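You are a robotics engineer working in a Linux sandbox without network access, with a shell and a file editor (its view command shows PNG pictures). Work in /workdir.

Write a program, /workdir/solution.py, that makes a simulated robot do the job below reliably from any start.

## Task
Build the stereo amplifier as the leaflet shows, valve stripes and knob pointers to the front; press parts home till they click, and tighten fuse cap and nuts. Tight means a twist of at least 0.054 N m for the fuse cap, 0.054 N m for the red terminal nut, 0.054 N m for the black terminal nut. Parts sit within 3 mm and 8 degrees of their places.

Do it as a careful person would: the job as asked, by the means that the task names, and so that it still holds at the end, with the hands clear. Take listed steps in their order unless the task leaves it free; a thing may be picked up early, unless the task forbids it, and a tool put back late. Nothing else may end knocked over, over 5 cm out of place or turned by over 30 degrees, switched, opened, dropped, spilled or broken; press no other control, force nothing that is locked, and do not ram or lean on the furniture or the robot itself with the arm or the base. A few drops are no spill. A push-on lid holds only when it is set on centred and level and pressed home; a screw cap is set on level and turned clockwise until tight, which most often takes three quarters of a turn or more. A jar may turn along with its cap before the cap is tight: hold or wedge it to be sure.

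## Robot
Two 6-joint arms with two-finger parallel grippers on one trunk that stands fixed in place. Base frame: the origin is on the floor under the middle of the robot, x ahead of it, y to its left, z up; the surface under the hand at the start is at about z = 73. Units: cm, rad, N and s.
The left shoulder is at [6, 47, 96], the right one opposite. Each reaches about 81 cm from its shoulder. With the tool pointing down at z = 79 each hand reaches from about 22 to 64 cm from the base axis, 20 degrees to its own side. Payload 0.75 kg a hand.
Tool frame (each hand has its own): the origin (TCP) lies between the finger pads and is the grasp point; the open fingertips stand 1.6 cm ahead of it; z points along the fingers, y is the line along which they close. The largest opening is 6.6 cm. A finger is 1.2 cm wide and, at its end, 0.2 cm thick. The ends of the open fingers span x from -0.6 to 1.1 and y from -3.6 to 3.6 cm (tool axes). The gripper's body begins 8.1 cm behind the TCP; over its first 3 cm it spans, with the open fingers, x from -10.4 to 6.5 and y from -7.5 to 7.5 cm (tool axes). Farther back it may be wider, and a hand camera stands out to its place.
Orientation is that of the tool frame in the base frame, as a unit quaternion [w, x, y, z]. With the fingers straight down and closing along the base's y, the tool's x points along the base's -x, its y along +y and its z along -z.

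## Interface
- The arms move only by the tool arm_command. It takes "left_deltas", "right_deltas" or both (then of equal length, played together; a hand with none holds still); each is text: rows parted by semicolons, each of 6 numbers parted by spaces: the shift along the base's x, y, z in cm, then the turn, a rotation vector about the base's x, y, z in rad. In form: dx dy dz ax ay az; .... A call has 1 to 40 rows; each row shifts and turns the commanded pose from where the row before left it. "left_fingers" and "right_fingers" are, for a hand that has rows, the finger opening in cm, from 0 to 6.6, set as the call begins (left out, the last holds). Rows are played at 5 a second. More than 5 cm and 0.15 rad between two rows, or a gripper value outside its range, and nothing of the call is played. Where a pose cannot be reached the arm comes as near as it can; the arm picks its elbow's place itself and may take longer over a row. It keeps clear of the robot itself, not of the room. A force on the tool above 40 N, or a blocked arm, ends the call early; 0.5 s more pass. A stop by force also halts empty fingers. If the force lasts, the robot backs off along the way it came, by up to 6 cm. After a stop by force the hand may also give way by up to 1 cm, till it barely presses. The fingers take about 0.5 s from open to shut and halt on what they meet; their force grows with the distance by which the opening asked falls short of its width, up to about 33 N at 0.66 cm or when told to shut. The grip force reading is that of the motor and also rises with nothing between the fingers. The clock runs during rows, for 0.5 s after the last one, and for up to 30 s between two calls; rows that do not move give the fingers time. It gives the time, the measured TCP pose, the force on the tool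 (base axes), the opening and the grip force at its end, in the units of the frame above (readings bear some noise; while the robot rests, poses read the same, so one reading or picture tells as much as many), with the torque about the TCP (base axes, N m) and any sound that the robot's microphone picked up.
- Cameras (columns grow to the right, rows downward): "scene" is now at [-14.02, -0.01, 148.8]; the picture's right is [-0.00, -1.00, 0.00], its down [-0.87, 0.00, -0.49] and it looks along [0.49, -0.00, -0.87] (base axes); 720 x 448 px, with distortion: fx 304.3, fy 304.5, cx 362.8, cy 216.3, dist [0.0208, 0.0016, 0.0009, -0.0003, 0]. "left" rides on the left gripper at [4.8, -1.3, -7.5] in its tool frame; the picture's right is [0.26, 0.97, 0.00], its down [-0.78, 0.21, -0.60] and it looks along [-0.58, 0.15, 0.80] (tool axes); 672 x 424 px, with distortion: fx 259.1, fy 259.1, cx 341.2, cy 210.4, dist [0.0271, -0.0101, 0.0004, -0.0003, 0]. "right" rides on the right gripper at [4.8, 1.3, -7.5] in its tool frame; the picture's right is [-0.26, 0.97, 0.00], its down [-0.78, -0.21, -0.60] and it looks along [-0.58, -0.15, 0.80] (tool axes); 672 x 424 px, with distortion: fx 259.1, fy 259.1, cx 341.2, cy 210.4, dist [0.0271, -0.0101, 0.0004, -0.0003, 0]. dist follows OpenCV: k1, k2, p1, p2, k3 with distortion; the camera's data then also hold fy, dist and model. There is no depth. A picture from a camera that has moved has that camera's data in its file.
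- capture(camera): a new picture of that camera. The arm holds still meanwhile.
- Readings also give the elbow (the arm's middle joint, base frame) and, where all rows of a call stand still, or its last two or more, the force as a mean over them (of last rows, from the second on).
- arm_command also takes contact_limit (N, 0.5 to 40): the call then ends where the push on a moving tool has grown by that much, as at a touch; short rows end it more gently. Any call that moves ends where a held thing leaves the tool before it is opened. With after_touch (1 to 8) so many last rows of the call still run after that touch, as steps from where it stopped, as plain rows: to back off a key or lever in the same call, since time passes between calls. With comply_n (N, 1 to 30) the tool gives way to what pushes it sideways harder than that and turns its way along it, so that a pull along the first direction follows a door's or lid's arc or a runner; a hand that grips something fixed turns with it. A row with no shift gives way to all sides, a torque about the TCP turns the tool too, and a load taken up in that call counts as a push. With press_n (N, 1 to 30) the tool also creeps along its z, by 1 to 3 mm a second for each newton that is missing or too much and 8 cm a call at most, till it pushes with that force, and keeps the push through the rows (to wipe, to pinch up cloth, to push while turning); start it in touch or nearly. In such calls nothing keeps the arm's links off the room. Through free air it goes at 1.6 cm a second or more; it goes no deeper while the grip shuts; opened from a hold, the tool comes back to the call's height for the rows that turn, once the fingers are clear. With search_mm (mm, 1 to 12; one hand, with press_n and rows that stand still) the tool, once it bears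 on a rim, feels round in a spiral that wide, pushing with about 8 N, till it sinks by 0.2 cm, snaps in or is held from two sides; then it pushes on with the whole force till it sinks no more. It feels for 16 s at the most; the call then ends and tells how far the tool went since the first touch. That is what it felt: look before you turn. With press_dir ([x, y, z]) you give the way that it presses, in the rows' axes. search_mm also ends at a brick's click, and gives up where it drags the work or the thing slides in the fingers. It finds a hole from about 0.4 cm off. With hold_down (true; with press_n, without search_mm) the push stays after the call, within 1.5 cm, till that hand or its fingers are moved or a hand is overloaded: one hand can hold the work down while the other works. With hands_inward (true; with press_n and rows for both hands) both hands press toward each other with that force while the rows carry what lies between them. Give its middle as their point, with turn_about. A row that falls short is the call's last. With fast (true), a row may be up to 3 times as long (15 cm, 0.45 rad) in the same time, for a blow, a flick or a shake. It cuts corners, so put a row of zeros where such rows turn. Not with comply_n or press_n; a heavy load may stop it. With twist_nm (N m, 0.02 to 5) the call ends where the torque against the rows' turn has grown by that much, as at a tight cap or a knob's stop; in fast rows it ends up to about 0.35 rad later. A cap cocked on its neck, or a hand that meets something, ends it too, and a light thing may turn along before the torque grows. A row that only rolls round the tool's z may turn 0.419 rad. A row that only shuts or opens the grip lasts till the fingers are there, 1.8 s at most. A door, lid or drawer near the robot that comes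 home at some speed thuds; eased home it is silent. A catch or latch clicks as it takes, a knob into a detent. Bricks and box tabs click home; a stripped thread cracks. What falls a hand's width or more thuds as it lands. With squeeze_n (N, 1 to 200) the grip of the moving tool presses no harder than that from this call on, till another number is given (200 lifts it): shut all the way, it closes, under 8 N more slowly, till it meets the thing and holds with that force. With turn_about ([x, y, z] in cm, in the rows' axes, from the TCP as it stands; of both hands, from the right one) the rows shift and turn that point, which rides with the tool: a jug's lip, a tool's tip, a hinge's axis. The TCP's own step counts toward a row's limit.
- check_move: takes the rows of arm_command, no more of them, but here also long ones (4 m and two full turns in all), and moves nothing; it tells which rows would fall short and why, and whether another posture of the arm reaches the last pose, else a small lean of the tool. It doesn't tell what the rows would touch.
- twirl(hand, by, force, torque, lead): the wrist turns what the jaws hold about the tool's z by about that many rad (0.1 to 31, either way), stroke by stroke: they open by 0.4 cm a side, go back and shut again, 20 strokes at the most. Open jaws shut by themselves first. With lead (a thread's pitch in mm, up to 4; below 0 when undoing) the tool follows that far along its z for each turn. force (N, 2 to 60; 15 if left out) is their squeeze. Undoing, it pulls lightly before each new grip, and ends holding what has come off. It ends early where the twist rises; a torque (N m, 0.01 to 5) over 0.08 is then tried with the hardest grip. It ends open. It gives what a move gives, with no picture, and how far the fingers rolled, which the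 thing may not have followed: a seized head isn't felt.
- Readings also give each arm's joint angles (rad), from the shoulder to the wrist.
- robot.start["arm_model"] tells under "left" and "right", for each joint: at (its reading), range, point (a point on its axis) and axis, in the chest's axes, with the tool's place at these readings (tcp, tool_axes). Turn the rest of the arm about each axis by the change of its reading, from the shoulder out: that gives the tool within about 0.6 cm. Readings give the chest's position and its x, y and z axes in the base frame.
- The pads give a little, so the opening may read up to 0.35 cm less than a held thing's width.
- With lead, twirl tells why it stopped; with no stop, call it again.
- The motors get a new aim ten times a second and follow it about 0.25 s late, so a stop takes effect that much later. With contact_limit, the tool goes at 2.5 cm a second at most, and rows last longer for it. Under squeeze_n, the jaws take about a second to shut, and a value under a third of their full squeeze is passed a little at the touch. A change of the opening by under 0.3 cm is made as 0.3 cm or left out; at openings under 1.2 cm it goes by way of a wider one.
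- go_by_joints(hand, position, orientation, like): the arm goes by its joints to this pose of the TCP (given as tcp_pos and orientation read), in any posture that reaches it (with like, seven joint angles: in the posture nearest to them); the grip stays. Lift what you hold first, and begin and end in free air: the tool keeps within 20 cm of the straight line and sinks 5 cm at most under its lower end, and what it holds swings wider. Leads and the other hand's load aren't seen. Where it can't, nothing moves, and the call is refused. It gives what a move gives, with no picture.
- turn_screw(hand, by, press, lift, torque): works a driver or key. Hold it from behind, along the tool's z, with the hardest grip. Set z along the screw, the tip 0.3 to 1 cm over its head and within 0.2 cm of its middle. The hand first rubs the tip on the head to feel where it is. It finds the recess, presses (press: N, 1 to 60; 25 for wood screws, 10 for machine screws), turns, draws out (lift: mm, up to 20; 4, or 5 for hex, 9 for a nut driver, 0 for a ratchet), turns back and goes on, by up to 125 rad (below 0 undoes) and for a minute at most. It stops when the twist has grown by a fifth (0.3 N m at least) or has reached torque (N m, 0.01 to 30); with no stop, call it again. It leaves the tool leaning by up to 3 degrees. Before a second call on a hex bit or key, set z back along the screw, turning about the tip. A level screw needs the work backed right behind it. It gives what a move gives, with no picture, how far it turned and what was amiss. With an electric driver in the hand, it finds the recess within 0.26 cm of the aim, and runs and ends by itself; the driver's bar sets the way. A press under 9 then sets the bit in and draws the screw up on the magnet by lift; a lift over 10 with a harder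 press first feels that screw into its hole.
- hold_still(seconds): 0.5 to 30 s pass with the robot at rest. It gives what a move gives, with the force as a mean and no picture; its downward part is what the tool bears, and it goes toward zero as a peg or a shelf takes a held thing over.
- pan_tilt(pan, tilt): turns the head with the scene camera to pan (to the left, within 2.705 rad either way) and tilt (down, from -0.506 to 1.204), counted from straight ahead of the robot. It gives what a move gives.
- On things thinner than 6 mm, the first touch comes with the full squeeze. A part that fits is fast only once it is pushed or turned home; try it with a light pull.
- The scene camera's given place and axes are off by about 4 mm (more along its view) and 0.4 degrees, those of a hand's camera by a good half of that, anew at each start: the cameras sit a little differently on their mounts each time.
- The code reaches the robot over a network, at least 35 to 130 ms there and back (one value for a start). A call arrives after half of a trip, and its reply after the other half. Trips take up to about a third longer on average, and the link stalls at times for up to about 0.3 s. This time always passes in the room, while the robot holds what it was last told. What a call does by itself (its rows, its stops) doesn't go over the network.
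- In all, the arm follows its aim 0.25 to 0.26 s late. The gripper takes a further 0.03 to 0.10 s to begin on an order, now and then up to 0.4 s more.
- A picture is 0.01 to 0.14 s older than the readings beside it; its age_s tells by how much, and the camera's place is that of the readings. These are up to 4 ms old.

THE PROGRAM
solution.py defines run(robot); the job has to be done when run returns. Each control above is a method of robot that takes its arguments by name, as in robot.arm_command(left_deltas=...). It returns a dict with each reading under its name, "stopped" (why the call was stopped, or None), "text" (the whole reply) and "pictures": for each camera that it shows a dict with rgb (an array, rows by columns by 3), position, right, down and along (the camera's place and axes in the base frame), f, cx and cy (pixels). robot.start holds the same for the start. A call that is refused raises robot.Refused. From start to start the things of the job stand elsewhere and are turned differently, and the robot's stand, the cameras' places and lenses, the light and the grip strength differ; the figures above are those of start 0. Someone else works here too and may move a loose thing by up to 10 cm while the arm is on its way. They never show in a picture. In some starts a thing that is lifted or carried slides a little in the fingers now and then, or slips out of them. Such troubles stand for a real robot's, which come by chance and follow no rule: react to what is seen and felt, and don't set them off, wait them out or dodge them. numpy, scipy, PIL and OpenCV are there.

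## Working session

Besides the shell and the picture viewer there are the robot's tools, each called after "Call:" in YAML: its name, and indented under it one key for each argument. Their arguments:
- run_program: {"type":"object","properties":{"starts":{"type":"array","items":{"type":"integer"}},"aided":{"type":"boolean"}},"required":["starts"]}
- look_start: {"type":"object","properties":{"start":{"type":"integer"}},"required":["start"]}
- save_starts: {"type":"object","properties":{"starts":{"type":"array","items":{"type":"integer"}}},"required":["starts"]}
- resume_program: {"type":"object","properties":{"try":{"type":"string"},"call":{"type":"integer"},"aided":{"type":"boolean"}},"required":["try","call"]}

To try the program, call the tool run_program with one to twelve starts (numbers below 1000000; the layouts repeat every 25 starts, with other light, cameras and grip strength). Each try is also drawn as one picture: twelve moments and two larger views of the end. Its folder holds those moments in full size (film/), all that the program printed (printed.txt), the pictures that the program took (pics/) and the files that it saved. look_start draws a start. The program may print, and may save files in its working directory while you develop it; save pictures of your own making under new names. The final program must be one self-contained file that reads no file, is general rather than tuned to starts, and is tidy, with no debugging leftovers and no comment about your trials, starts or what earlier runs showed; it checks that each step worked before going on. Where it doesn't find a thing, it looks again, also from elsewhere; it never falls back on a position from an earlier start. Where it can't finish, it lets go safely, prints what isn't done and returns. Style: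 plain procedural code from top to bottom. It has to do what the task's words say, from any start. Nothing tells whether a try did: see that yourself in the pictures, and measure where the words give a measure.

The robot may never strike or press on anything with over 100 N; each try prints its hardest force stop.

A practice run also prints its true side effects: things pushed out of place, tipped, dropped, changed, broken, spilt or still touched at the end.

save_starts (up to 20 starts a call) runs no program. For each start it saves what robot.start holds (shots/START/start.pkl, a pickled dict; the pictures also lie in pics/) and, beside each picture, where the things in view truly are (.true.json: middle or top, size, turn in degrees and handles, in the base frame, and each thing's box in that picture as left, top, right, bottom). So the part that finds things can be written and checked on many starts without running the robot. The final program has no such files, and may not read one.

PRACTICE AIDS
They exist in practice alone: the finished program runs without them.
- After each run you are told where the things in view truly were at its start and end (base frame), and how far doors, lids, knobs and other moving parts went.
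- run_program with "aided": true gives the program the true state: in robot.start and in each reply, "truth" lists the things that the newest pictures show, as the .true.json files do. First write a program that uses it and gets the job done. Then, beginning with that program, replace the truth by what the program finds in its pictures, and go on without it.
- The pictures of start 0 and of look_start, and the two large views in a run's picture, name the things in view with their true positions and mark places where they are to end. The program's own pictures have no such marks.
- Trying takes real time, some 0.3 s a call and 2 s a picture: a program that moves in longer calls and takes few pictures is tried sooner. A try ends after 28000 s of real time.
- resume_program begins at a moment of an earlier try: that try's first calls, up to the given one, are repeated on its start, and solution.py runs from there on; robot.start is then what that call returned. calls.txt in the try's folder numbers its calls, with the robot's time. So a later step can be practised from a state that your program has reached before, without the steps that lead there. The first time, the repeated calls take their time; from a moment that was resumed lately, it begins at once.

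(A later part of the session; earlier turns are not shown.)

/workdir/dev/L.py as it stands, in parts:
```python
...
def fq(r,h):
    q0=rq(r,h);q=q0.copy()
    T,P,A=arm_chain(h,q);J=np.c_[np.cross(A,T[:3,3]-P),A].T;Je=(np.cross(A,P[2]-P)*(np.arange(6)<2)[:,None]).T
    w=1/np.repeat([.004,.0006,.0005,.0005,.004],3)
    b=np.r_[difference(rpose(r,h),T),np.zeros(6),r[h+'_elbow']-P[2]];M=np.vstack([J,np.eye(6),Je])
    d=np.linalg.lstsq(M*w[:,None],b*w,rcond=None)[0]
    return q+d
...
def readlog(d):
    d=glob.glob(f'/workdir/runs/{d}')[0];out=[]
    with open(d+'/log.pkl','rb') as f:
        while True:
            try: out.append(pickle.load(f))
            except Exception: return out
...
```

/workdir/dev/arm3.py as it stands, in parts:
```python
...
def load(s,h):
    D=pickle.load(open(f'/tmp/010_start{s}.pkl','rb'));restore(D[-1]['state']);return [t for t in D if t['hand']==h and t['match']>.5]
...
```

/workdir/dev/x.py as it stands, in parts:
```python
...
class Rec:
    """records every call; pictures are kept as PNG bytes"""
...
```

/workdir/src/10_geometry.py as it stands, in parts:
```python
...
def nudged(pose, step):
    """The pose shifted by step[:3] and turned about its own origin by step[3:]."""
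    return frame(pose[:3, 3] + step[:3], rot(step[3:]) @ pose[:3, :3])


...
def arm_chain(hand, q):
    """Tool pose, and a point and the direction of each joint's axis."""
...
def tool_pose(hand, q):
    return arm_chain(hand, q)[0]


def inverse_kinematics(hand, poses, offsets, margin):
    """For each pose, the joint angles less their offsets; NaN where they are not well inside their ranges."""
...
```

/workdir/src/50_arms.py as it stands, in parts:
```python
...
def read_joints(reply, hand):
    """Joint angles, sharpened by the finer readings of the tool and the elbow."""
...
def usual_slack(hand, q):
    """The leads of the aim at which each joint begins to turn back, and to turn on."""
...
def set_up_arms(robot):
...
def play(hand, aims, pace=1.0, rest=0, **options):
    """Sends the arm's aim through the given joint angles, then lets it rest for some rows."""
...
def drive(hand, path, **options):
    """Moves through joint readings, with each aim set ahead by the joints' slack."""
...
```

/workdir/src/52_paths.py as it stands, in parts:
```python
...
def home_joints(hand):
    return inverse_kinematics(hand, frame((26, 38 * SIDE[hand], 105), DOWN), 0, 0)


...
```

Call:
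run_program:
  starts: [5,12,19]
  aided: true

```text
start 5: the program ran to its end; ended at 1839 s after 1211 calls; force stops 0; side effects: none; picture: runs/014_start5/film.png
truly, at the start (base frame, cm): cartridge fuse middle [45.7, -25.5, 75.6], turned -90.0 degrees; output valve middle [45.7, 49.0, 78.9], turned -115.0 degrees; rectifier valve middle [45.7, 34.0, 79.4], turned -70.0 degrees; output valve middle [45.7, 41.5, 78.9], turned -55.0 degrees; small driver valve middle [45.7, -13.0, 77.3], turned -75.0 degrees; valve shield middle [40.9, -24.3, 75.4], turned 48.0 degrees; smoothing capacitor middle [36.7, 39.0, 76.9], turned -90.0 degrees; output transformer middle [23.4, 23.9, 76.6], turned 4.0 degrees; pointer knob middle [27.7, 43.5, 75.0], turned -50.0 degrees; small driver valve middle [45.7, -19.5, 77.3], turned -120.0 degrees; valve shield middle [40.3, -12.5, 75.4], turned -31.0 degrees; smoothing capacitor middle [36.7, 32.5, 76.9], turned -90.0 degrees; output transformer middle [32.1, -36.7, 76.1], turned -90.0 degrees; pointer knob middle [27.7, 35.5, 75.0], turned -145.0 degrees; red terminal nut middle [24.4, -6.5, 74.8], turned 143.0 degrees; black terminal nut middle [42.2, -39.6, 73.8], turned 51.0 degrees
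truly, at the end (base frame, cm): output valve middle [38.5, 20.5, 84.0], turned -89.0 degrees; rectifier valve middle [38.5, 10.0, 84.5], turned -91.0 degrees; output valve middle [26.9, -18.4, 75.5], turned 62.0 degrees; small driver valve middle [35.9, 15.3, 82.8], turned -91.0 degrees; valve shield middle [41.3, -24.2, 75.4], turned 22.0 degrees; smoothing capacitor middle [45.5, 17.0, 82.1], turned -1.0 degrees; output transformer middle [23.5, 24.0, 76.6], turned -1.0 degrees; pointer knob middle [32.5, 19.8, 80.6], turned -91.0 degrees; small driver valve middle [35.9, 4.7, 82.8], turned -90.0 degrees; valve shield middle [35.9, 15.3, 82.4], turned -135.0 degrees; smoothing capacitor middle [45.5, 1.6, 81.9], turned 11.0 degrees; output transformer middle [32.1, -36.9, 76.1], turned -90.0 degrees; pointer knob middle [32.5, 0.2, 80.6], turned -90.0 degrees; red terminal nut middle [36.7, 25.0, 81.0], turned -52.0 degrees; black terminal nut middle [32.1, 25.0, 81.0], turned -157.0 degrees; fuse cap middle [32.1, 10.0, 81.6], turned -121.0 degrees

start 12: the program ran to its end; ended at 2045 s after 1322 calls; force stops 0; side effects: none; picture: runs/014_start12/film.png
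truly, at the start (base frame, cm): cartridge fuse middle [60.7, -35.5, 75.6], turned -90.0 degrees; output valve middle [60.7, 39.0, 78.9], turned -115.0 degrees; rectifier valve middle [60.7, 24.0, 79.4], turned -70.0 degrees; output valve middle [60.7, 31.5, 78.9], turned -55.0 degrees; small driver valve middle [60.7, -23.0, 77.3], turned -75.0 degrees; valve shield middle [39.3, -4.3, 75.4], turned -94.0 degrees; smoothing capacitor middle [44.0, 20.1, 75.5], turned 16.0 degrees; output transformer middle [40.8, 41.4, 76.6], turned 38.0 degrees; pointer knob middle [42.7, 33.5, 75.0], turned -50.0 degrees; small driver valve middle [60.7, -29.5, 77.3], turned -120.0 degrees; valve shield middle [56.3, -33.3, 75.4], turned 22.0 degrees; smoothing capacitor middle [51.7, 22.5, 76.9], turned -90.0 degrees; output transformer middle [58.9, -47.6, 76.0], turned -101.0 degrees; pointer knob middle [42.7, 25.5, 75.0], turned -145.0 degrees; red terminal nut middle [39.8, -29.9, 74.8], turned 159.0 degrees; black terminal nut middle [35.7, -42.2, 74.8], turned 112.0 degrees
truly, at the end (base frame, cm): output valve middle [53.4, 10.6, 84.0], turned -90.0 degrees; rectifier valve middle [53.4, 0.1, 84.5], turned -90.0 degrees; output valve middle [53.4, -10.4, 84.0], turned -90.0 degrees; small driver valve middle [50.8, 5.4, 82.8], turned -92.0 degrees; valve shield middle [50.8, 5.4, 82.4], turned -135.0 degrees; smoothing capacitor middle [44.3, 20.2, 75.5], turned 16.0 degrees; output transformer middle [45.3, 30.7, 76.6], turned 5.0 degrees; pointer knob middle [47.5, 9.9, 80.6], turned -92.0 degrees; small driver valve middle [51.1, -5.2, 83.1], turned -89.0 degrees; valve shield middle [51.1, -5.2, 82.7], turned 121.0 degrees; smoothing capacitor middle [71.6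, 3.8, 74.5], turned -180.0 degrees; output transformer middle [60.4, -13.2, 82.5], turned -91.0 degrees; pointer knob middle [46.6, -7.5, 80.6], turned -55.0 degrees; red terminal nut middle [51.6, 15.1, 81.0], turned -158.0 degrees; black terminal nut middle [47.0, 15.1, 81.0], turned -68.0 degrees; fuse cap middle [47.0, 0.1, 81.6], turned -92.0 degrees

start 19: the program ran to its end; ended at 2030 s after 1437 calls; force stops 0; side effects: none; picture: runs/014_start19/film.png
truly, at the start (base frame, cm): cartridge fuse middle [55.7, -35.5, 75.6], turned -90.0 degrees; output valve middle [55.7, 39.0, 78.9], turned -115.0 degrees; rectifier valve middle [55.7, 24.0, 79.4], turned -70.0 degrees; output valve middle [55.7, 31.5, 78.9], turned -55.0 degrees; small driver valve middle [55.7, -23.0, 77.3], turned -75.0 degrees; valve shield middle [42.1, -35.1, 75.4], turned 15.0 degrees; smoothing capacitor middle [35.4, -0.2, 75.5], turned -61.0 degrees; output transformer middle [43.7, 43.3, 76.6], turned 90.0 degrees; pointer knob middle [37.7, 33.5, 75.0], turned -50.0 degrees; small driver valve middle [55.7, -29.5, 77.3], turned -120.0 degrees; valve shield middle [50.2, -31.6, 75.4], turned -72.0 degrees; smoothing capacitor middle [34.7, 12.3, 75.5], turned -14.0 degrees; output transformer middle [43.9, -47.3, 76.1], turned -53.0 degrees; pointer knob middle [37.7, 25.5, 75.0], turned -145.0 degrees; red terminal nut middle [50.4, -36.0, 74.8], turned 150.0 degrees; black terminal nut middle [30.0, -25.1, 74.8], turned 156.0 degrees
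truly, at the end (base frame, cm): cartridge fuse middle [42.0, 0.0, 80.8], turned -29.0 degrees; output valve middle [48.4, 10.5, 84.0], turned -89.0 degrees; rectifier valve middle [48.4, 0.0, 84.5], turned -90.0 degrees; output valve middle [48.4, -10.5, 84.0], turned -89.0 degrees; small driver valve middle [34.8, 2.9, 75.1], turned -9.0 degrees; valve shield middle [45.6, -5.4, 82.7], turned -106.0 degrees; smoothing capacitor middle [55.4, -7.0, 82.1], turned 94.0 degrees; output transformer middle [55.4, 13.3, 82.5], turned 90.0 degrees; pointer knob middle [42.5, 9.8, 80.6], turned -90.0 degrees; small driver valve middle [45.6, -5.4, 83.0], turned -87.0 degrees; valve shield middle [45.8, 5.3, 82.4], turned -153.0 degrees; smoothing capacitor middle [55.5, 7.0, 82.2], turned 101.0 degrees; output transformer middle [55.4, -13.3, 82.6], turned -90.0 degrees; pointer knob middle [42.5, -9.8, 80.6], turned -90.0 degrees; red terminal nut middle [46.6, 15.0, 81.0], turned -132.0 degrees; black terminal nut middle [32.7, 4.4, 74.8], turned -33.0 degrees
```

```bash
cd /workdir && cat > dev/s.sh <<'E'
#!/bin/bash
# short summary of a run's log
grep -v -E "^ +[0-9]+ (sink|push|hover|held|before|inspect|stroke|grip)" /workdir/runs/$1/out.txt | sed -e 's/  */ /g' -e "s/\['heard: a* *//" -e "s/'\]//" -e 's/ yaw / y/' -e 's/\.0 tilt /,t/' | awk '/^==/{printf "\n"} {printf "%s;", $0}' | cut -c1-${2:-420}
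E
chmod +x dev/s.sh; dev/s.sh 014_start5; dev/s.sh 014_start12
```

```text
parts 18;
== cartridge fuse 63 t 151.7 cpu 11; TRUE [7.3 -35.5 -3.6] y-90,t0 z [-5.2 -2.0]; plan right -25 True 1.4; PUT FAILED; clicked False TRUE [-6.4 0.0 1.6] y-134,t0 z [0.0 3.2];
== fuse cap 151 t 247.9 cpu 14; no truth; plan right -90 False 8.9; no truth; plan left -68 True 4.1; clicked False no truth; 224 screw left 0.00 12; screwed True; TRUE [-6.4 0.0 2.4] y-121,t0 z [1.1 3.6];
== pilot lamp jewel 277 t 447.9 cpu 21; no truth; no plan;
== red terminal nut 282 t 465.7 cpu 22; TRUE [-14.0 -16.5 -4.4] y143,t0 z [-5.2 -3.6]; plan left 0 True 1.4; clicked False TRUE [-1.8 15.0 2.1] y112,t0 z [1.3 2.9]; 320 screw left 0.00 12; screwed False; TRUE [-1.8 15.0 1.8] y-51,t0 z [1.0 2.6];
== black terminal nut 405 t 678.0 cpu 25; TRUE [3.8 -49.6 -5.4] y51,t0 z [-6.2 -4.6]; plan right 0 False 4.9; TRUE [-15.2 -9.3 -4.4] y-123,t0 z [-5.2 -3.6]; plan left 0 True 0.8; clicked False TRUE [-6.4 15.0 2.1] y8,t0 z [1.3 2.9]; 468 screw left 0.00 12; screwed False; TRUE [-6.3 15.0 1.8] y-157,t0 z [1.0 2.6];
== pointer knob 555 t 932.2 cpu 31; TRUE [-10.6 25.5 -4.2] y-145,t0 z [-5.2 -3.1]; plan left 15 True 1.0; [598] snap; clicked True TRUE [-5.9 -9.8 1.4] y-90,t0 z [0.3 2.4];
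== pointer knob 602 t 994.6 cpu 34; TRUE [-10.6 33.5 -4.2] y-50,t0 z [-5.2 -3.1]; plan left 15 True 0.8; [640] snap; clicked True TRUE [-5.9 9.8 1.4] y-91,t0 z [0.3 2.4];
== output transformer 644 t 1052.9 cpu 37; TRUE [-14.9 13.9 -2.6] y4,t90 z [-5.2 0.0]; no plan;
== output transformer 649 t 1069.7 cpu 38; TRUE [-14.9 13.9 -2.6] y4,t90 z [-5.2 0.0]; no plan;
== smoothing capacitor 653 t 1079.1 cpu 40; TRUE [-1.6 22.5 -2.3] y-90,t0 z [-5.2 0.6]; plan left 15 True 1.1; PUT FAILED; clicked False TRUE [7.1 -8.5 2.7] y11,t76 z [0.0 5.4];
== smoothing capacitor 719 t 1158.8 cpu 44; TRUE [-1.6 29.0 -2.3] y-90,t0 z [-5.2 0.6]; plan left 15 True 0.5; [781] snap; clicked True TRUE [7.1 7.0 2.9] y-1,t0 z [0.0 5.8];
== small driver valve 785 t 1241.2 cpu 47; TRUE [7.4 -23.0 -1.9] y-75,t0 z [-4.7 0.9]; plan right -35 True 2.7; PUT FAILED; clicked False TRUE [-2.4 5.5 3.5] y-91,t4 z [0.6 6.4];
== small driver valve 855 t 1337.2 cpu 52; TRUE [7.4 -29.5 -1.9] y-120,t0 z [-4.7 0.9]; plan right -15 True 1.2; PUT FAILED; clicked False TRUE [-2.5 -5.3 3.5] y-90,t1 z [0.7 6.3];
== valve shield 926 t 1430.4 cpu 58; TRUE [2.1 -22.5 -3.8] y-18,t90 z [-5.3 -2.2]; plan right -90 False 7.2; TRUE [-3.8 -30.2 -3.8] y-120,t90 z [-5.6 -2.1]; plan right -60 True 2.6; [1010] snap; clicked True TRUE [-2.5 5.3 3.2] y-135,t0 z [0.1 6.4];
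== valve shield 1013 t 1552.4 cpu 64; TRUE [2.9 -34.1 -3.8] y22,t90 z [-5.6 -2.1]; no plan;
== output valve 1018 t 1564.6 cpu 67; TRUE [7.4 31.5 -0.3] y-55,t0 z [-5.0 4.4]; plan left -15 True 0.9; PUT FAILED; clicked False TRUE [-11.5 -28.4 -3.7] y62,t91 z [-5.6 -1.8];
== rectifier valve 1090 t 1658.2 cpu 71; TRUE [7.4 24.0 0.2] y-70,t0 z [-5.0 5.4]; plan left 0 True 0.4; [1126] snap; clicked True TRUE [0.1 0.0 5.3] y-91,t0 z [0.2 10.5];
== output valve 1130 t 1719.8 cpu 79; TRUE [7.4 39.0 -0.3] y-115,t0 z [-5.0 4.4]; plan left 0 True 0.3; clicked False TRUE [0.1 10.5 5.0] y-90,t0 z [0.3 9.6]; 1196 top left 0.00; [1206] snap; clicked on top True; TRUE [0.1 10.5 4.8] y-89,t0 z [0.2 9.5];
parts 17;
== cartridge fuse 62 t 143.1 cpu 9; TRUE [7.3 -35.5 -3.6] y-90,t0 z [-5.2 -2.0]; plan right -25 True 1.5; clicked False TRUE [-6.4 -0.1 1.6] y-103,t0 z [0.0 3.2];
== fuse cap 112 t 204.3 cpu 11; no truth; plan right 53 False 7.6; no truth; plan right -25 True 1.4; clicked False TRUE [-6.4 0.0 2.7] y-91,t0 z [1.4 3.9]; 173 screw right -25.00 5; screwed True; TRUE [-6.4 0.0 2.4] y-93,t0 z [1.1 3.6];
== pilot lamp jewel 248 t 430.9 cpu 17;
== red terminal nut 248 t 430.9 cpu 17; TRUE [-13.6 -29.9 -4.4] y159,t0 z [-5.2 -3.6]; plan right -15 False 5.8; TRUE [-16.4 4.5 -4.4] y-54,t0 z [-5.2 -3.6]; plan left -15 True 1.1; clicked False TRUE [-1.8 15.0 2.1] y6,t0 z [1.3 2.9]; 321 screw left 0.00 12; screwed False; TRUE [-1.8 15.0 1.8] y-158,t0 z [1.0 2.6];
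== black terminal nut 408 t 693.8 cpu 23; TRUE [-17.7 -42.2 -4.4] y112,t0 z [-5.2 -3.6]; plan right -15 False 5.8; TRUE [-16.1 4.7 -4.4] y61,t0 z [-5.2 -3.6]; plan left -15 True 1.0; clicked False TRUE [-6.4 15.0 2.1] y110,t0 z [1.3 2.9]; 486 screw left 0.00 12; screwed False; TRUE [-6.4 15.0 1.8] y-68,t0 z [1.0 2.6];
== pointer knob 579 t 970.9 cpu 30; TRUE [-10.7 25.5 -4.2] y-145,t0 z [-5.2 -3.1]; plan left -45 True 3.3; PUT FAILED; clicked False TRUE [-6.8 -7.5 1.4] y-55,t89 z [0.0 2.9];
== pointer knob 648 t 1059.2 cpu 33; TRUE [-10.7 33.6 -4.2] y-50,t0 z [-5.2 -3.1]; plan left -15 True 1.1; clicked False TRUE [-5.9 9.8 1.5] y-90,t0 z [0.4 2.5]; 690 top left -15.00; [701] snap; clicked on top True; TRUE [-6.0 9.8 1.4] y-92,t0 z [0.3 2.4];
== output transformer 705 t 1143.3 cpu 35; TRUE [5.5 -47.7 -3.2] y-101,t78 z [-6.4 -0.1]; plan right -60 True 3.2; [774] snap; clicked True TRUE [7.0 -13.2 3.3] y-91,t0 z [0.2 6.4];
== output transformer 778 t 1236.8 cpu 39; TRUE [-12.6 41.4 -2.6] y32,t90 z [-5.2 0.0]; plan left -90 False 11.4; TRUE [-8.2 30.7 -2.6] y7,t90 z [-5.2 0.0]; no plan;
== smoothing capacitor 810 t 1297.2 cpu 42; TRUE [-9.1 20.2 -3.7] y16,t90 z [-5.5 -2.0]; no plan;
== smoothing capacitor 814 t 1306.5 cpu 44; TRUE [-1.7 22.5 -2.3] y-90,t0 z [-5.2 0.6]; plan left -35 True 2.3; PUT FAILED; clicked False TRUE [18.2 3.8 -4.7] y-180,t90 z [-6.8 -2.6];
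== small driver valve 878 t 1395.1 cpu 47; TRUE [7.3 -23.0 -1.9] y-75,t0 z [-4.7 0.9]; plan right -35 True 2.7; PUT FAILED; clicked False TRUE [-2.6 5.4 3.9] y-92,t1 z [1.1 6.7];
== small driver valve 951 t 1492.1 cpu 52; TRUE [7.3 -29.5 -1.9] y-120,t0 z [-4.7 0.9]; plan right -25 True 1.5; PUT FAILED; clicked False TRUE [-2.8 -5.2 3.9] y-90,t2 z [1.1 6.7];
== valve shield 1012 t 1572.0 cpu 56; TRUE [-14.1 -4.7 -3.8] y-91,t90 z [-5.6 -2.0]; plan right 90 False 7.3; TRUE [-13.9 -23.1 -3.8] y59,t90 z [-5.6 -2.1]; plan right -45 True 2.5; [1093] snap; clicked True TRUE [-2.6 5.4 3.2] y-135,t0 z [0.1 6.4];
== valve shield 1097 t 1700.9 cpu 62; TRUE [3.0 -33.2 -3.8] y21,t90 z [-5.8 -1.8]; plan right 53 True 6.0; clicked False TRUE [-2.3 -5.2 3.5] y121,t6 z [0.1 6.8]; clicked on top False; TRUE [-2.3 -5.2 3.5] y121,t6 z [0.1 6.8];
== output valve 1161 t 1797.8 cpu 66; TRUE [7.3 31.5 -0.3] y-55,t0 z [-5.0 4.4]; plan left -60 True 5.0; [1199] snap; clicked True TRUE [-0.0 -10.4 4.8] y-90,t0 z [0.2 9.5];
== rectifier valve 1203 t 1861.8 cpu 69; TRUE [7.3 24.0 0.2] y-70,t0 z [-5.0 5.4]; plan left -35 True 2.4; [1247] snap; clicked True TRUE [-0.0 0.1 5.3] y-90,t0 z [0.2 10.5];
== output valve 1251 t 1929.8 cpu 73; TRUE [7.3 39.0 -0.3] y-115,t0 z [-5.0 4.4]; plan left -25 True 1.2; pick failed; TRUE [7.3 39.0 -0.3] y-115,t0 z [-5.0 4.4]; plan left -25 True 1.1; [1316] snap; clicked True TRUE [-0.0 10.6 4.8] y-90,t0 z [0.2 9.5];
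```

```bash
cd /workdir && ls -l --time-style=full-iso runs/014_*/out.txt runs/014_*/film.png solution.py | cut -c30-; du -sh runs/014_*; df -h . | tail -1; ls runs/014_start5/pics | wc -l; sed -n '/^== smoothing capacitor 653/,/^== smoothing capacitor 719/p' runs/014_start5/out.txt | head -42 | cut -c1-110
```

```text
832 1970-01-01 00:00:00.000000000 +0000 runs/014_start12/film.png
076 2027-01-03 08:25:30.383843339 +0000 runs/014_start12/out.txt
689 1970-01-01 00:00:00.000000000 +0000 runs/014_start19/film.png
224 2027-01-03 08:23:15.619849391 +0000 runs/014_start19/out.txt
764 1970-01-01 00:00:00.000000000 +0000 runs/014_start5/film.png
339 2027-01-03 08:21:41.883853601 +0000 runs/014_start5/out.txt
868 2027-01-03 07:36:48.346802047 +0000 solution.py
191M	runs/014_start12
201M	runs/014_start19
179M	runs/014_start5
/dev/vda        252G  3.9G   78G   5% /
414
== smoothing capacitor 653 t 1079.1 cpu 40
  657 inspect [655, 657] [0.58 0.67] d [0.4 -0.5 0.1] [-1 0 -0] [0.62 40.90]
   TRUE [-1.6 22.5 -2.3] yaw -90.0 tilt 0 z [-5.2 0.6]
  plan left 15 True 1.1
  659 before [659] [0.66] d [-0.0 0.1 -0.0] [-0 0 -0] [0.65]
  664 grip [0.05 -0.01 0.02] 2.84
  666 held [666] [0.65] d [-0.0 -0.2 0.0] [0 0 0] [0.63]
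  670 held [670, 669] [0.58 0.52] d [-0.6 -0.6 -0.1] [-1 1 0] [0.56]
  674 held [673, 674] [0.62 0.53] d [-0.3 -1.2 -0.1] [-1 0 0] [0.64]
    680 hover [-1.5 0.3 11.3] [-0.5 1.4 -0.3] 0 F [7 -5 1]
    681 sink [-0.3 -0.1 10.4] [-0.6 1.4 -0.3] 1 F [-10 9 -0]
    682 sink [0.7 -1.4 9.8] [-0.7 1.2 -0.5] 0 F [-12 10 1]
    683 sink [-0.1 -2.9 6.2] [-1.0 1.2 -0.3] 0 F [5 -4 2]
    684 sink [-0.6 -2.2 5.1] [-0.9 1.2 -0.6] 0 F [6 -7 2]
    685 sink [-0.3 -1.6 7.7] [-0.8 1.5 -0.6] 7 F [-12 10 -2]
    686 sink [-0.2 -1.7 7.7] [-0.9 1.5 -0.7] 4 F [-9 5 -1]
  691 held [690, 691] [0.61 0.51] d [0.0 1.5 0.1] [1 -0 0] [0.54]
    693 hover [-0.3 -0.1 13.8] [0.9 0.1 -0.2] 0 F [12 -10 -1]
    694 sink [-1.0 0.6 10.8] [0.9 0.1 -0.1] -18 F [10 -10 -1]
    695 sink [0.2 -0.4 10.5] [0.6 -0.2 -0.0] -13 F [0 -0 2]
    696 sink [0.5 -1.0 10.5] [0.5 -0.3 0.0] -8 F [6 -3 9]
  701 held [700, 701] [0.59 0.52] d [0.0 -1.1 -1.3] [-1 -0 -0] [0.61]
    703 hover [-0.2 -0.0 13.7] [-1.0 0.6 0.1] 0 F [7 -8 -2]
    704 sink [0.4 -0.3 11.5] [-1.1 0.4 0.1] -23 F [11 -10 -2]
    705 sink [0.9 -1.0 11.7] [-1.3 0.3 0.2] -20 F [9 -8 -0]
    706 sink [1.0 -2.3 10.1] [-1.6 -0.1 0.2] -23 F [7 -6 4]
    707 sink [0.9 -2.2 10.0] [-1.8 0.1 -0.2] -23 F [7 -9 4]
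    708 sink [0.9 -2.4 9.9] [-1.9 -0.0 -0.2] -23 F [7 -8 6]
  PUT FAILED
    710 sink [0.7 0.8 13.4] [-2.1 0.1 -0.1] -29 F [11 -11 -2]
    711 sink [2.8 -0.7 13.7] [-2.4 -0.3 -0.0] -21 F [9 -8 -1]
    712 sink [2.5 -1.6 12.3] [-2.6 -0.5 0.0] -21 F [9 -8 -1]
    713 sink [1.7 -1.7 11.7] [-2.6 -0.4 0.0] -21 F [9 -8 -1]
    714 sink [2.7 -2.7 10.9] [-2.9 -0.8 -0.1] -19 F [10 -8 3]
    715 push [0.3 1.0 10.5] [-0.1 0.5 -0.2] 3 F [-10 11 4]
    716 push [-1.1 1.3 10.6] [-0.0 0.8 -0.2] 0 F [-8 7 -3]
  clicked False TRUE [7.1 -8.5 2.7] yaw 11.0 tilt 76 z [0.0 5.4]
== smoothing capacitor 719 t 1158.8 cpu 44
```

```bash
cd /workdir && grep -h -E "stroke|screw" runs/014_start{5,12,19}/out.txt | cut -c1-110
```

```text
  224 screw left 0.00 12
  238 stroke [-0.02 0.09 0.10 0.03 0.04 -0.02] [-0.09 -0.05 -0.06] 1.94 [4.70 -4.60 -0.40]
  248 stroke [0.05 0.03 0.02 0.04 0.03 0.02] [-0.06 -0.00 -0.08] 1.91 [6.50 -9.40 0.50]
  261 stroke [0.04 0.02 0.02 0.06 0.00 0.02] [0.02 -0.01 -0.07] 1.87 [6.70 -8.40 1.20]
  273 stroke [0.07 0.07 0.02 0.08 0.08 0.22] [-0.08 -0.08 0.07] 1.94 [4.80 -6.20 0.80]
  screwed True
  320 screw left 0.00 12
  332 stroke [0.06 -0.01 0.01 0.09 0.06 0.02] [-0.06 -0.09 -0.09] 1.66 [9.20 -8.60 -4.90]
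  345 stroke [0.05 -0.00 0.05 0.10 0.03 -0.00] [0.00 -0.02 -0.05] 1.66 [5.70 -5.10 -0.10]
  356 stroke [0.05 0.05 -0.01 0.05 -0.00 -0.02] [-0.02 -0.03 -0.13] 1.62 [9.40 -7.60 0.30]
  367 stroke [0.03 0.00 0.01 0.08 0.04 0.01] [0.04 0.06 -0.05] 1.66 [9.90 -5.00 0.20]
  379 stroke [0.08 -0.03 0.05 0.05 -0.00 -0.00] [0.04 0.07 -0.02] 1.62 [9.70 -6.90 0.20]
  389 stroke [-0.03 0.10 0.05 0.05 0.01 -0.00] [0.03 0.02 -0.02] 1.66 [7.20 -5.80 -0.20]
  399 stroke [0.06 0.05 0.00 -0.02 0.03 0.06] [0.01 -0.06 -0.04] 1.66 [3.60 -3.50 0.30]
  screwed False
  468 screw left 0.00 12
  481 stroke [0.09 0.05 -0.03 -0.00 0.01 0.02] [0.08 0.06 0.00] 1.66 [7.30 -6.90 -4.40]
  494 stroke [0.10 0.09 0.03 0.11 -0.02 0.02] [0.07 -0.00 -0.04] 1.66 [7.50 -8.90 0.10]
  507 stroke [0.11 0.07 0.00 0.03 0.05 0.01] [0.02 -0.02 0.00] 1.66 [5.10 -6.50 0.70]
  518 stroke [0.08 0.04 0.09 0.07 -0.00 0.02] [0.09 0.06 -0.07] 1.66 [5.00 -6.40 -2.20]
  528 stroke [0.14 0.06 0.08 0.00 -0.01 -0.01] [0.24 0.16 -0.05] 1.66 [6.50 -3.80 -0.10]
  539 stroke [-0.02 0.03 0.01 0.01 0.07 0.01] [0.16 0.09 0.01] 1.62 [7.10 -3.90 0.20]
  549 stroke [0.05 0.02 0.00 0.09 -0.02 0.00] [0.14 0.07 -0.02] 1.62 [4.90 -3.90 0.90]
  screwed False
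  173 screw right -25.00 5
  182 stroke [-0.03 -0.07 0.02] [-0.08 0.00 -0.43] 1.95 [-8.40 -12.10 -1.20]
  189 stroke [-0.07 -0.03 0.00] [-0.04 0.00 -0.08] 1.93 [-7.10 -11.50 2.20]
  196 stroke [-0.04 -0.02 0.01] [-0.03 0.01 -0.03] 1.91 [-7.70 -10.70 0.40]
  203 stroke [-0.04 -0.05 -0.01] [-0.04 0.02 -0.08] 1.89 [-7.50 -10.80 0.80]
  210 stroke [0.02 -0.01 0.08] [-0.02 0.01 0.03] 1.89 [-6.60 -9.50 1.10]
  217 stroke [-0.12 -0.05 0.05] [-0.10 -0.02 0.01] 1.89 [-8.50 -11.10 0.90]
  224 stroke [-0.04 -0.02 -0.01] [-0.01 0.00 -0.03] 1.89 [-5.90 -7.70 0.70]
  231 stroke [-0.08 -0.06 -0.08] [-0.13 0.00 -0.08] 1.89 [-7.00 -10.20 0.10]
  238 stroke [-0.06 -0.09 0.02] [-0.13 -0.03 -0.07] 1.89 [-6.90 -9.60 -0.10]
  244 stroke [-0.04 0.17] [-0.12 -0.07 -0.02] 1.91 [-6.90 -9.40 -0.30]
  screwed True
  321 screw left 0.00 12
  335 stroke [0.04 0.05 0.00 0.02 -0.04 0.05] [0.01 -0.07 -0.19] 1.64 [12.10 -7.90 -2.80]
  346 stroke [0.07 -0.00 0.04 0.04 0.01 0.03] [0.05 0.00 -0.02] 1.64 [12.80 -9.50 -0.40]
  357 stroke [0.02 0.04 -0.00 0.06 0.03 0.04] [0.04 0.05 0.11] 1.64 [12.00 -8.30 2.10]
  367 stroke [0.00 0.00 0.01 0.03 0.07 0.02] [0.03 -0.08 0.09] 1.64 [14.50 -9.90 -0.30]
  378 stroke [0.02 0.00 0.10 0.02 0.01 0.03] [0.02 0.06 0.08] 1.64 [13.80 -9.50 0.70]
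  390 stroke [-0.02 0.02 0.03 0.06 0.01 0.03] [0.01 0.11 0.06] 1.64 [13.80 -9.30 0.90]
  401 stroke [0.04 0.02 0.05 0.03 0.07 0.02] [0.03 -0.01 0.24] 1.64 [11.60 -8.20 0.10]
  screwed False
  486 screw left 0.00 12
  498 stroke [0.02 0.02 0.01 -0.03 0.00 0.01] [0.06 0.04 -0.10] 1.64 [13.60 -9.10 -1.70]
  512 stroke [0.02 0.10 0.03 0.02 -0.03 0.05] [0.10 0.08 0.13] 1.64 [11.80 -8.30 0.10]
  523 stroke [0.04 0.02 -0.01 -0.00 0.00 -0.02] [0.00 0.03 -0.07] 1.64 [15.10 -11.50 -2.90]
  537 stroke [0.05 0.02 0.06 -0.03 -0.02 -0.01] [0.06 0.06 -0.10] 1.64 [9.00 -6.70 -1.90]
  548 stroke [0.04 0.04 0.01 0.01 0.04 -0.02] [0.05 0.07 0.01] 1.64 [14.50 -11.90 -0.20]
  560 stroke [0.01 0.05 0.01 -0.02 0.01 -0.02] [-0.02 0.03 -0.14] 1.64 [15.70 -13.10 -0.20]
  572 stroke [0.02 0.02 0.08 -0.00 -0.00 0.02] [0.11 0.14 0.10] 1.64 [15.80 -12.30 -0.20]
  screwed False
  226 screw left 0.00 12
  242 stroke [0.03 0.00 0.03 0.04 0.03 0.01] [-0.00 -0.07 -0.04] 1.64 [8.10 -8.60 -0.40]
  252 stroke [0.00 0.04 0.07 0.03 -0.01 0.01] [0.03 0.04 -0.09] 1.64 [10.80 -8.10 -0.30]
  263 stroke [0.02 0.03 0.07 0.01 0.00 0.04] [0.04 0.02 -0.02] 1.64 [2.30 -3.00 -0.10]
  274 stroke [0.04 0.04 0.03 0.03 0.02 0.04] [0.01 0.02 0.06] 1.64 [4.80 -5.70 1.10]
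  289 stroke [0.04 0.05 0.00 0.10 0.03 0.02] [0.04 0.04 -0.20] 1.64 [9.10 -6.80 -1.20]
  302 stroke [0.02 0.06 0.05 0.02 0.06 0.06] [0.04 0.03 -0.05] 1.64 [2.80 -3.90 0.00]
  313 stroke [0.00 0.02 0.01 0.07 0.04 0.05] [0.04 0.05 0.03] 1.64 [9.20 -6.70 1.30]
  screwed False
```

```bash
cd /workdir/dev && cat > pl.py <<'E'
from L import *
def rows_of(t): return np.array([r.split() for r in t.split(';')],float)
def history(run):
    log=readlog(run);H={h:[] for h in SIDE};P={}
    for h in SIDE: q=read_joints(log[0][3],h);P[h]=tool_pose(h,q+usual_slack(h,q).mean(0))
    for n,name,k,r in log:
        if name!='arm_command': continue
        for h in SIDE:
            if h+'_deltas' in k:
                R=rows_of(k[h+'_deltas'])
                for row in R: P[h]=nudged(P[h],row)
                q=fq(r,h)
                if r['stopped'] or 'out of reach' in r['text']: P[h]=tool_pose(h,q);print('reset',n)
                T,p,a=arm_chain(h,q);J=np.c_[np.cross(a,T[:3,3]-p)/100,a]
                w=np.r_[r[h+'_force'],r[h+'_torque']]
                H[h].append(dict(n=n,h=h,aim=inverse_kinematics(h,P[h],0,-1),q=q,tau=-J@w,w=w,J=J,rows=R,op=r[h+'_opening']))
    return H
if __name__=='__main__':
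    D={r:history(r) for r in sys.argv[1:]};pickle.dump(D,open('/tmp/H.pkl','wb'))
E
python3 pl.py 014_start5 014_start12 014_start19; cat > /tmp/a.py <<'E'
import sys;sys.path.insert(0,'/workdir/dev')
from L import *
D=pickle.load(open('/tmp/H.pkl','rb'));H=D['014_start5']['left']
f=lambda a,s='%5.1f':' '.join(s%x for x in a)
for a,b in zip(H,H[1:]):
    if 666<b['n']<709: print(b['n'],f((b['aim']-a['aim']).clip(-.099,.099)*1e3,'%3.0f'),'|',f((b['q']-a['q']).clip(-.099,.099)*1e3),'|',f((b['aim']-b['q'])*1e3,'%3.0f'),'|',f(b['tau'][:3]),f(b['tau'][3:],'%5.2f'))
    if b['n']==680: q=b['q']
print(q,usual_slack('left',q)*1e3)
E
python3 /tmp/a.py
```

```text
reset 131
reset 132
reset 137
reset 138
reset 139
reset 140
reset 141
reset 142
reset 143
reset 144
reset 145
reset 146
reset 147
reset 148
reset 149
reset 151
reset 152
reset 153
reset 154
reset 155
reset 156
reset 157
reset 158
reset 159
reset 160
reset 161
reset 162
reset 163
reset 164
reset 165
reset 167
reset 168
reset 169
reset 170
reset 171
reset 172
reset 173
reset 174
reset 175
reset 176
reset 177
reset 178
reset 181
reset 182
reset 338
reset 340
reset 341
reset 342
reset 343
reset 344
reset 345
reset 346
reset 347
reset 348
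reset 349
reset 350
reset 351
reset 352
reset 358
reset 362
reset 363
reset 364
reset 365
reset 366
reset 367
reset 368
reset 369
reset 370
reset 371
reset 372
reset 373
reset 374
reset 375
reset 377
reset 378
reset 380
reset 382
reset 384
reset 385
reset 387
reset 388
667  99  99 -99  99  38  99 |  99.0  99.0 -99.0  99.0  50.7  99.0 |   4 -17   7  -4  -8   6 |   0.5   1.5   1.5  0.02  0.62  0.03
671   5   9   4 -23 -14  11 |  -0.3  10.6  -0.4 -18.5  -6.4  -1.9 |   9 -19  11  -9 -16  19 |  -0.4   1.8   1.2 -0.31  0.16 -0.00
672   4   1   0  -1  -2   4 |   2.1   0.2   0.5   3.1  -2.5   4.2 |  12 -18  11 -13 -16  19 |   0.6   1.7   1.3 -0.01  0.28 -0.01
675  -2  -1   9   1  -7  -4 |   0.1   0.2  13.4   0.2 -10.4  -1.0 |  10 -19   6 -12 -13  16 |   0.1   1.5   2.0 -0.14  0.96 -0.02
676   1  11 -40  -3  28   8 |   2.9   3.7 -20.0  -5.4  19.2   7.8 |   8 -12 -13 -10  -4  17 |  -0.8  -2.1  -4.2  0.14 -2.80  0.06
677  -2   4  -1   1  -2  -3 |  -0.5   7.7  -7.4   0.8   2.5  -0.3 |   6 -16  -7 -10  -9  14 |  -0.9  -1.8  -4.2  0.09 -3.01  0.01
678  -2  -8  -1  -1   9   0 |  -0.1  -0.0  -2.1  -0.1   6.2   0.3 |   4 -24  -6 -10  -6  14 |  -0.8  -1.9  -3.6  0.07 -2.35 -0.02
679  -2   1  -0   0   0  -2 |   0.1  -0.0  -0.2  -0.1   2.1  -0.4 |   3 -23  -6 -10  -8  13 |  -0.8  -2.7  -3.8  0.12 -2.11  0.01
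680  -2  -7  20   2 -12  -5 |  -0.1   0.2   7.9   0.2  -7.9   0.4 |   1 -30   6  -8 -13   7 |   0.8   1.2   2.4  0.01  1.53 -0.06
681  -2  20 -16   1  -4  -3 |  -1.8   3.9  -4.1   2.0  -1.3  -3.4 |   1 -14  -6  -9 -15   8 |  -0.9  -1.7  -3.8  0.07 -2.80 -0.02
682  -1   2   1   0  -3  -1 |   0.8   4.5  -6.0  -0.9  -1.6  -0.6 |   0 -16   1  -8 -17   7 |  -1.5  -1.3  -4.0 -0.13 -3.10  0.03
683   7  -6  21  -0 -16   4 |   1.9   2.7   7.9   2.9 -14.3   0.3 |   5 -25  15 -11 -19  11 |   0.8   1.9   2.3 -0.06  1.20 -0.07
684  -9   0  -1   2   3  -9 |  -0.7  -0.1   3.8   1.3  -0.9  -5.4 |  -3 -25  10 -10 -15   7 |  -0.3   1.8   2.8 -0.35  1.59  0.01
685  -4  13 -33  -1  20   1 |  -2.3   1.3 -11.5   2.3  15.1  -0.7 |  -4 -13 -11 -14 -10   9 |  -1.4  -2.9  -4.8 -0.06 -2.99 -0.04
686  -2  -4  14   2  -9  -5 |  -0.3   0.2  -0.3   0.8  -0.1  -2.1 |  -6 -17   2 -13 -19   6 |  -1.9  -1.5  -2.9 -0.40 -2.04 -0.07
687   4 -42 -33  15  45   2 |  -3.7  -1.0 -32.6  -0.0  37.0   4.3 |   1 -58   2   2 -11   4 |  -0.4  -2.9  -2.3  0.22 -0.69  0.03
688  16 -18  43 -40 -29  29 |   8.1 -18.7  38.1 -24.3 -30.8  14.8 |   9 -58   6 -13  -8  18 |   0.9   0.4   3.4  0.01  2.83  0.01
689   3  -1   5  -0  -4   2 |   3.4  -3.1   8.4  -0.4  -6.4   2.2 |   9 -55   2 -13  -6  18 |   1.1   0.5   3.5  0.06  2.83  0.01
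692   1   8   6   1 -15  -2 |   0.4   0.0   5.3   0.3 -15.2  -0.2 |  10 -47   3 -13  -6  16 |   0.5   0.6   3.1 -0.04  2.41  0.03
693   1  -3   2  -0   1   1 |   1.7  -1.3   4.8  -0.4  -3.3   0.5 |   9 -49   0 -13  -1  17 |   0.8   0.7   3.6 -0.04  2.87  0.02
694  -0   3   9   1 -12  -3 |   0.1   0.1   9.9   0.4  -8.7  -0.1 |   9 -45  -1 -12  -4  14 |   0.1   0.7   3.3 -0.18  2.52  0.05
695  -2   8   8   2 -15  -5 |  -0.0  -0.2   2.2   0.1  -9.2  -0.5 |   7 -38   5 -10 -10   9 |   0.1   1.3   0.9 -0.09  0.30  0.02
696   1   9  11   2 -20  -4 |   0.2  -0.2   0.9   0.4  -3.4  -0.2 |   8 -28  15  -8 -27   6 |   1.2   5.6   4.3 -0.06  1.14  0.03
697  -6 -31 -47   5  54   2 |  -0.3  -0.2 -42.7   0.4  45.8   3.0 |   3 -59  11  -3 -19   5 |  -0.4  -2.9  -2.5  0.15 -0.87  0.03
698  -9  -6  33  17 -20 -16 | -11.1  -6.8  34.6  19.9 -26.0 -14.5 |   4 -58  10  -6 -13   4 |   0.6   0.3   3.6 -0.18  3.01 -0.04
699   7  -1   8  -1  -8   6 |   2.5   0.3   6.3  -1.8  -6.8   1.3 |   9 -60  12  -6 -14   8 |   0.3  -0.4   2.4 -0.14  2.23  0.00
702  -7  -2   5   2  -1  -8 |  -1.0  -1.3   3.2   4.0   0.7  -1.1 |   3 -60  14  -7 -16   2 |   0.5   0.1   3.1 -0.07  2.63 -0.02
703  -2   1  -1   0   1  -2 |  -0.5  -2.0   3.7  -1.6  -3.5  -0.7 |   2 -58   9  -5 -12   1 |   0.0  -0.4   2.0 -0.13  1.82 -0.00
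704   3   3   8   1 -11   0 |   0.0   1.7   4.6  -0.1  -9.5  -0.8 |   5 -57  12  -5 -14   2 |   0.4   0.2   3.2 -0.06  2.63  0.01
705   1   4   6   1  -9  -1 |   0.1  -0.5   0.8   0.3  -4.3  -0.9 |   6 -53  17  -4 -19   1 |   0.7   0.7   2.8 -0.01  2.06 -0.03
706   2   7   9   1 -16  -2 |   2.0  -2.0  10.4   0.6 -16.4   0.4 |   6 -43  16  -3 -18  -1 |   0.5   2.8   3.5 -0.15  1.67 -0.05
707  -9   1   1   3   0 -10 |  -2.5   0.4   0.1   6.8   0.8 -11.6 |  -0 -43  16  -7 -19   1 |  -0.6   3.2   4.2 -0.61  2.11 -0.04
708  -1   4   9   2 -12  -5 |  -0.1  -2.6   6.0   1.0  -6.8  -2.5 |  -1 -36  19  -6 -24  -2 |  -0.3   3.9   4.3 -0.46  1.85  0.00
[0.764 0.813 1.011 0.231 1.137 2.302] [[ -2.3   -48.071 -17.889  -1.439  -4.962  -2.8  ]
 [  2.3    -6.819  -0.935   3.722   3.039   2.8  ]]
```

```bash
cd /workdir && cp solution.py dev/main14.py && grep -m3 -E "reach|stop" runs/014_start19/out.txt | cut -c1-300; cat > solution.py <<'E'
import sys; sys.path.insert(0,'/workdir/dev')
from e import *
def run(robot):
    sys.stdout=open('out.txt','w',1);R=Rec(robot);set_up_arms(R);h='left';a=ARMS[h]
    drive('right',[home_joints('right')])
    drive(h,[np.array([.764,.45,1.011,.231,1.137,2.3])],rest=6)
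    def step(j,d,holds=3,still=0):
        q0=fq(R.last,h);aim=a['aim'].copy();aim[j]+=d*1e-3
        o=[fq(play(h,[aim],rest=still),h)-q0]
        for i in range(holds): o.append(fq(R.hold_still(seconds=.5),h)-q0)
        o=np.array(o)*1e3;return '%+d:'%d+','.join('%.1f'%x for x in o[:,j])+'(%.0f)'%np.abs(np.delete(o[-1],j)).max()
    for j,big in ((2,40),(1,60),(4,25),(0,15),(3,25)):
        print(j,*[step(j,d) for d in (big,10,5,-big,-10)])
        print('  ',*[step(j,d,0,5) for d in [-2]*6+[big/8]*8+[2]*6])
E
```

```text
   [131] ["right hand out of reach, approached as far as the arm can: row 34 (row 34: the arm would meet the robot's body; short by 1.9 cm and 0.0 rad)"]
   [132] ["right hand out of reach, approached as far as the arm can: row 6 (row 6: the arm would meet the robot's body; short by 1.9 cm and 0.0 rad)"]
   [137] ["right hand out of reach, approached as far as the arm can: row 1 (row 1: the arm would meet the robot's body; short by 0.6 cm and 0.0 rad)"]
```

Call:
run_program:
  starts: [5]

```text
start 5: the program ran to its end; ended at 283 s after 202 calls; force stops 0; side effects: none; picture: runs/015_start5/film.png
truly, at the start (base frame, cm): cartridge fuse middle [45.7, -25.5, 75.6], turned -90.0 degrees; output valve middle [45.7, 49.0, 78.9], turned -115.0 degrees; rectifier valve middle [45.7, 34.0, 79.4], turned -70.0 degrees; output valve middle [45.7, 41.5, 78.9], turned -55.0 degrees; small driver valve middle [45.7, -13.0, 77.3], turned -75.0 degrees; valve shield middle [40.9, -24.3, 75.4], turned 48.0 degrees; smoothing capacitor middle [36.7, 39.0, 76.9], turned -90.0 degrees; output transformer middle [23.4, 23.9, 76.6], turned 4.0 degrees; pointer knob middle [27.7, 43.5, 75.0], turned -50.0 degrees; small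 driver valve middle [45.7, -19.5, 77.3], turned -120.0 degrees; valve shield middle [40.3, -12.5, 75.4], turned -31.0 degrees; smoothing capacitor middle [36.7, 32.5, 76.9], turned -90.0 degrees; output transformer middle [32.1, -36.7, 76.1], turned -90.0 degrees; pointer knob middle [27.7, 35.5, 75.0], turned -145.0 degrees; red terminal nut middle [24.4, -6.5, 74.8], turned 143.0 degrees; black terminal nut middle [42.2, -39.6, 73.8], turned 51.0 degrees
truly, at the end (base frame, cm): cartridge fuse middle [45.7, -25.5, 75.6], turned -90.0 degrees; output valve middle [45.7, 49.0, 78.9], turned -115.0 degrees; rectifier valve middle [45.7, 34.0, 79.4], turned -70.0 degrees; output valve middle [45.7, 41.5, 78.9], turned -55.0 degrees; small driver valve middle [45.7, -13.0, 77.3], turned -75.0 degrees; valve shield middle [40.9, -24.3, 75.4], turned 48.0 degrees; smoothing capacitor middle [36.7, 39.0, 76.9], turned -90.0 degrees; output transformer middle [23.4, 23.9, 76.6], turned 4.0 degrees; pointer knob middle [27.7, 43.5, 75.0], turned -50.0 degrees; small driver valve middle [45.7, -19.5, 77.3], turned -120.0 degrees; valve shield middle [40.3, -12.5, 75.4], turned -31.0 degrees; smoothing capacitor middle [36.7, 32.5, 76.9], turned -90.0 degrees; output transformer middle [32.1, -36.7, 76.1], turned -90.0 degrees; pointer knob middle [27.7, 35.5, 75.0], turned -145.0 degrees; red terminal nut middle [24.4, -6.5, 74.8], turned 143.0 degrees; black terminal nut middle [42.2, -39.6, 73.8], turned 51.0 degrees
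```

```bash
cd /workdir && cat runs/015_start5/out.txt
```

```text
2 +40:24.8,27.2,27.2,27.2(11) +10:2.1,2.1,2.1,2.3(1) +5:6.3,6.5,6.5,6.5(0) -40:-21.9,-22.2,-22.2,-22.2(6) -10:-20.2,-23.8,-23.8,-23.8(7)
   -2:-3.6(7) -2:0.1(2) -2:0.0(0) -2:-0.7(5) -2:0.1(1) -2:-6.6(3) +5:1.7(5) +5:0.4(4) +5:3.2(2) +5:10.6(2) +5:-0.1(2) +5:11.3(5) +5:0.9(1) +5:5.7(6) +2:1.8(1) +2:0.0(0) +2:2.2(1) +2:0.4(0) +2:9.4(3) +2:-0.4(0)
1 +60:47.3,48.8,48.8,48.8(3) +10:9.9,9.9,9.9,9.9(1) +5:11.7,11.7,11.7,11.7(3) -60:-25.6,-25.6,-25.6,-25.6(7) -10:-5.0,-5.1,-5.1,-5.1(7)
   -2:-9.2(7) -2:0.0(0) -2:-0.1(1) -2:-0.1(4) -2:-0.1(7) -2:-0.2(4) +7:0.0(2) +7:-0.0(3) +7:-0.1(3) +7:-0.0(1) +7:0.4(7) +7:5.8(2) +7:5.9(3) +7:3.8(4) +2:0.2(3) +2:1.5(4) +2:1.7(3) +2:7.8(7) +2:0.1(0) +2:0.0(0)
4 +25:18.7,26.0,26.0,26.0(3) +10:1.3,1.3,1.3,1.3(0) +5:10.4,12.9,12.9,12.9(2) -25:-14.3,-14.5,-14.5,-14.5(1) -10:-10.7,-11.0,-11.0,-11.0(3)
   -2:-8.4(1) -2:0.0(0) -2:0.0(0) -2:-0.7(4) -2:0.0(0) -2:-5.4(2) +3:1.5(2) +3:-2.5(0) +3:5.2(0) +3:0.0(0) +3:2.8(1) +3:0.4(0) +3:0.9(3) +3:5.8(2) +2:0.0(0) +2:1.4(4) +2:0.0(1) +2:4.4(2) +2:5.8(1) +2:0.0(0)
0 +15:10.5,10.6,10.6,10.6(6) +10:11.6,11.6,11.6,11.6(2) +5:5.3,5.3,5.3,5.3(2) -15:-7.3,-7.4,-7.4,-7.4(2) -10:-12.9,-13.3,-13.3,-13.3(3)
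   -2:-3.6(3) -2:-1.3(1) -2:-0.3(8) -2:-1.3(2) -2:-4.5(4) -2:-1.7(3) +1:-0.0(1) +1:0.0(1) +1:0.0(0) +1:1.8(2) +1:-0.0(4) +1:4.0(4) +1:-0.0(0) +1:2.0(2) +2:2.8(3) +2:0.5(5) +2:3.0(3) +2:1.2(1) +2:0.4(3) +2:4.5(4)
3 +25:23.1,23.7,23.7,23.8(2) +10:3.8,1.1,1.1,1.1(5) +5:12.1,12.0,12.0,12.0(4) -25:-22.6,-23.2,-23.2,-23.2(3) -10:-2.4,-2.4,-2.4,-2.4(1)
   -2:-3.8(1) -2:0.0(0) -2:-1.9(1) -2:0.2(3) -2:0.0(0) -2:-5.8(1) +3:-1.1(0) +3:-0.2(0) +3:4.3(0) +3:-1.4(4) +3:-2.2(2) +3:13.8(4) +3:0.0(0) +3:-0.2(1) +2:5.5(1) +2:0.0(0) +2:0.0(0) +2:5.1(0) +2:0.1(0) +2:5.6(1)
```

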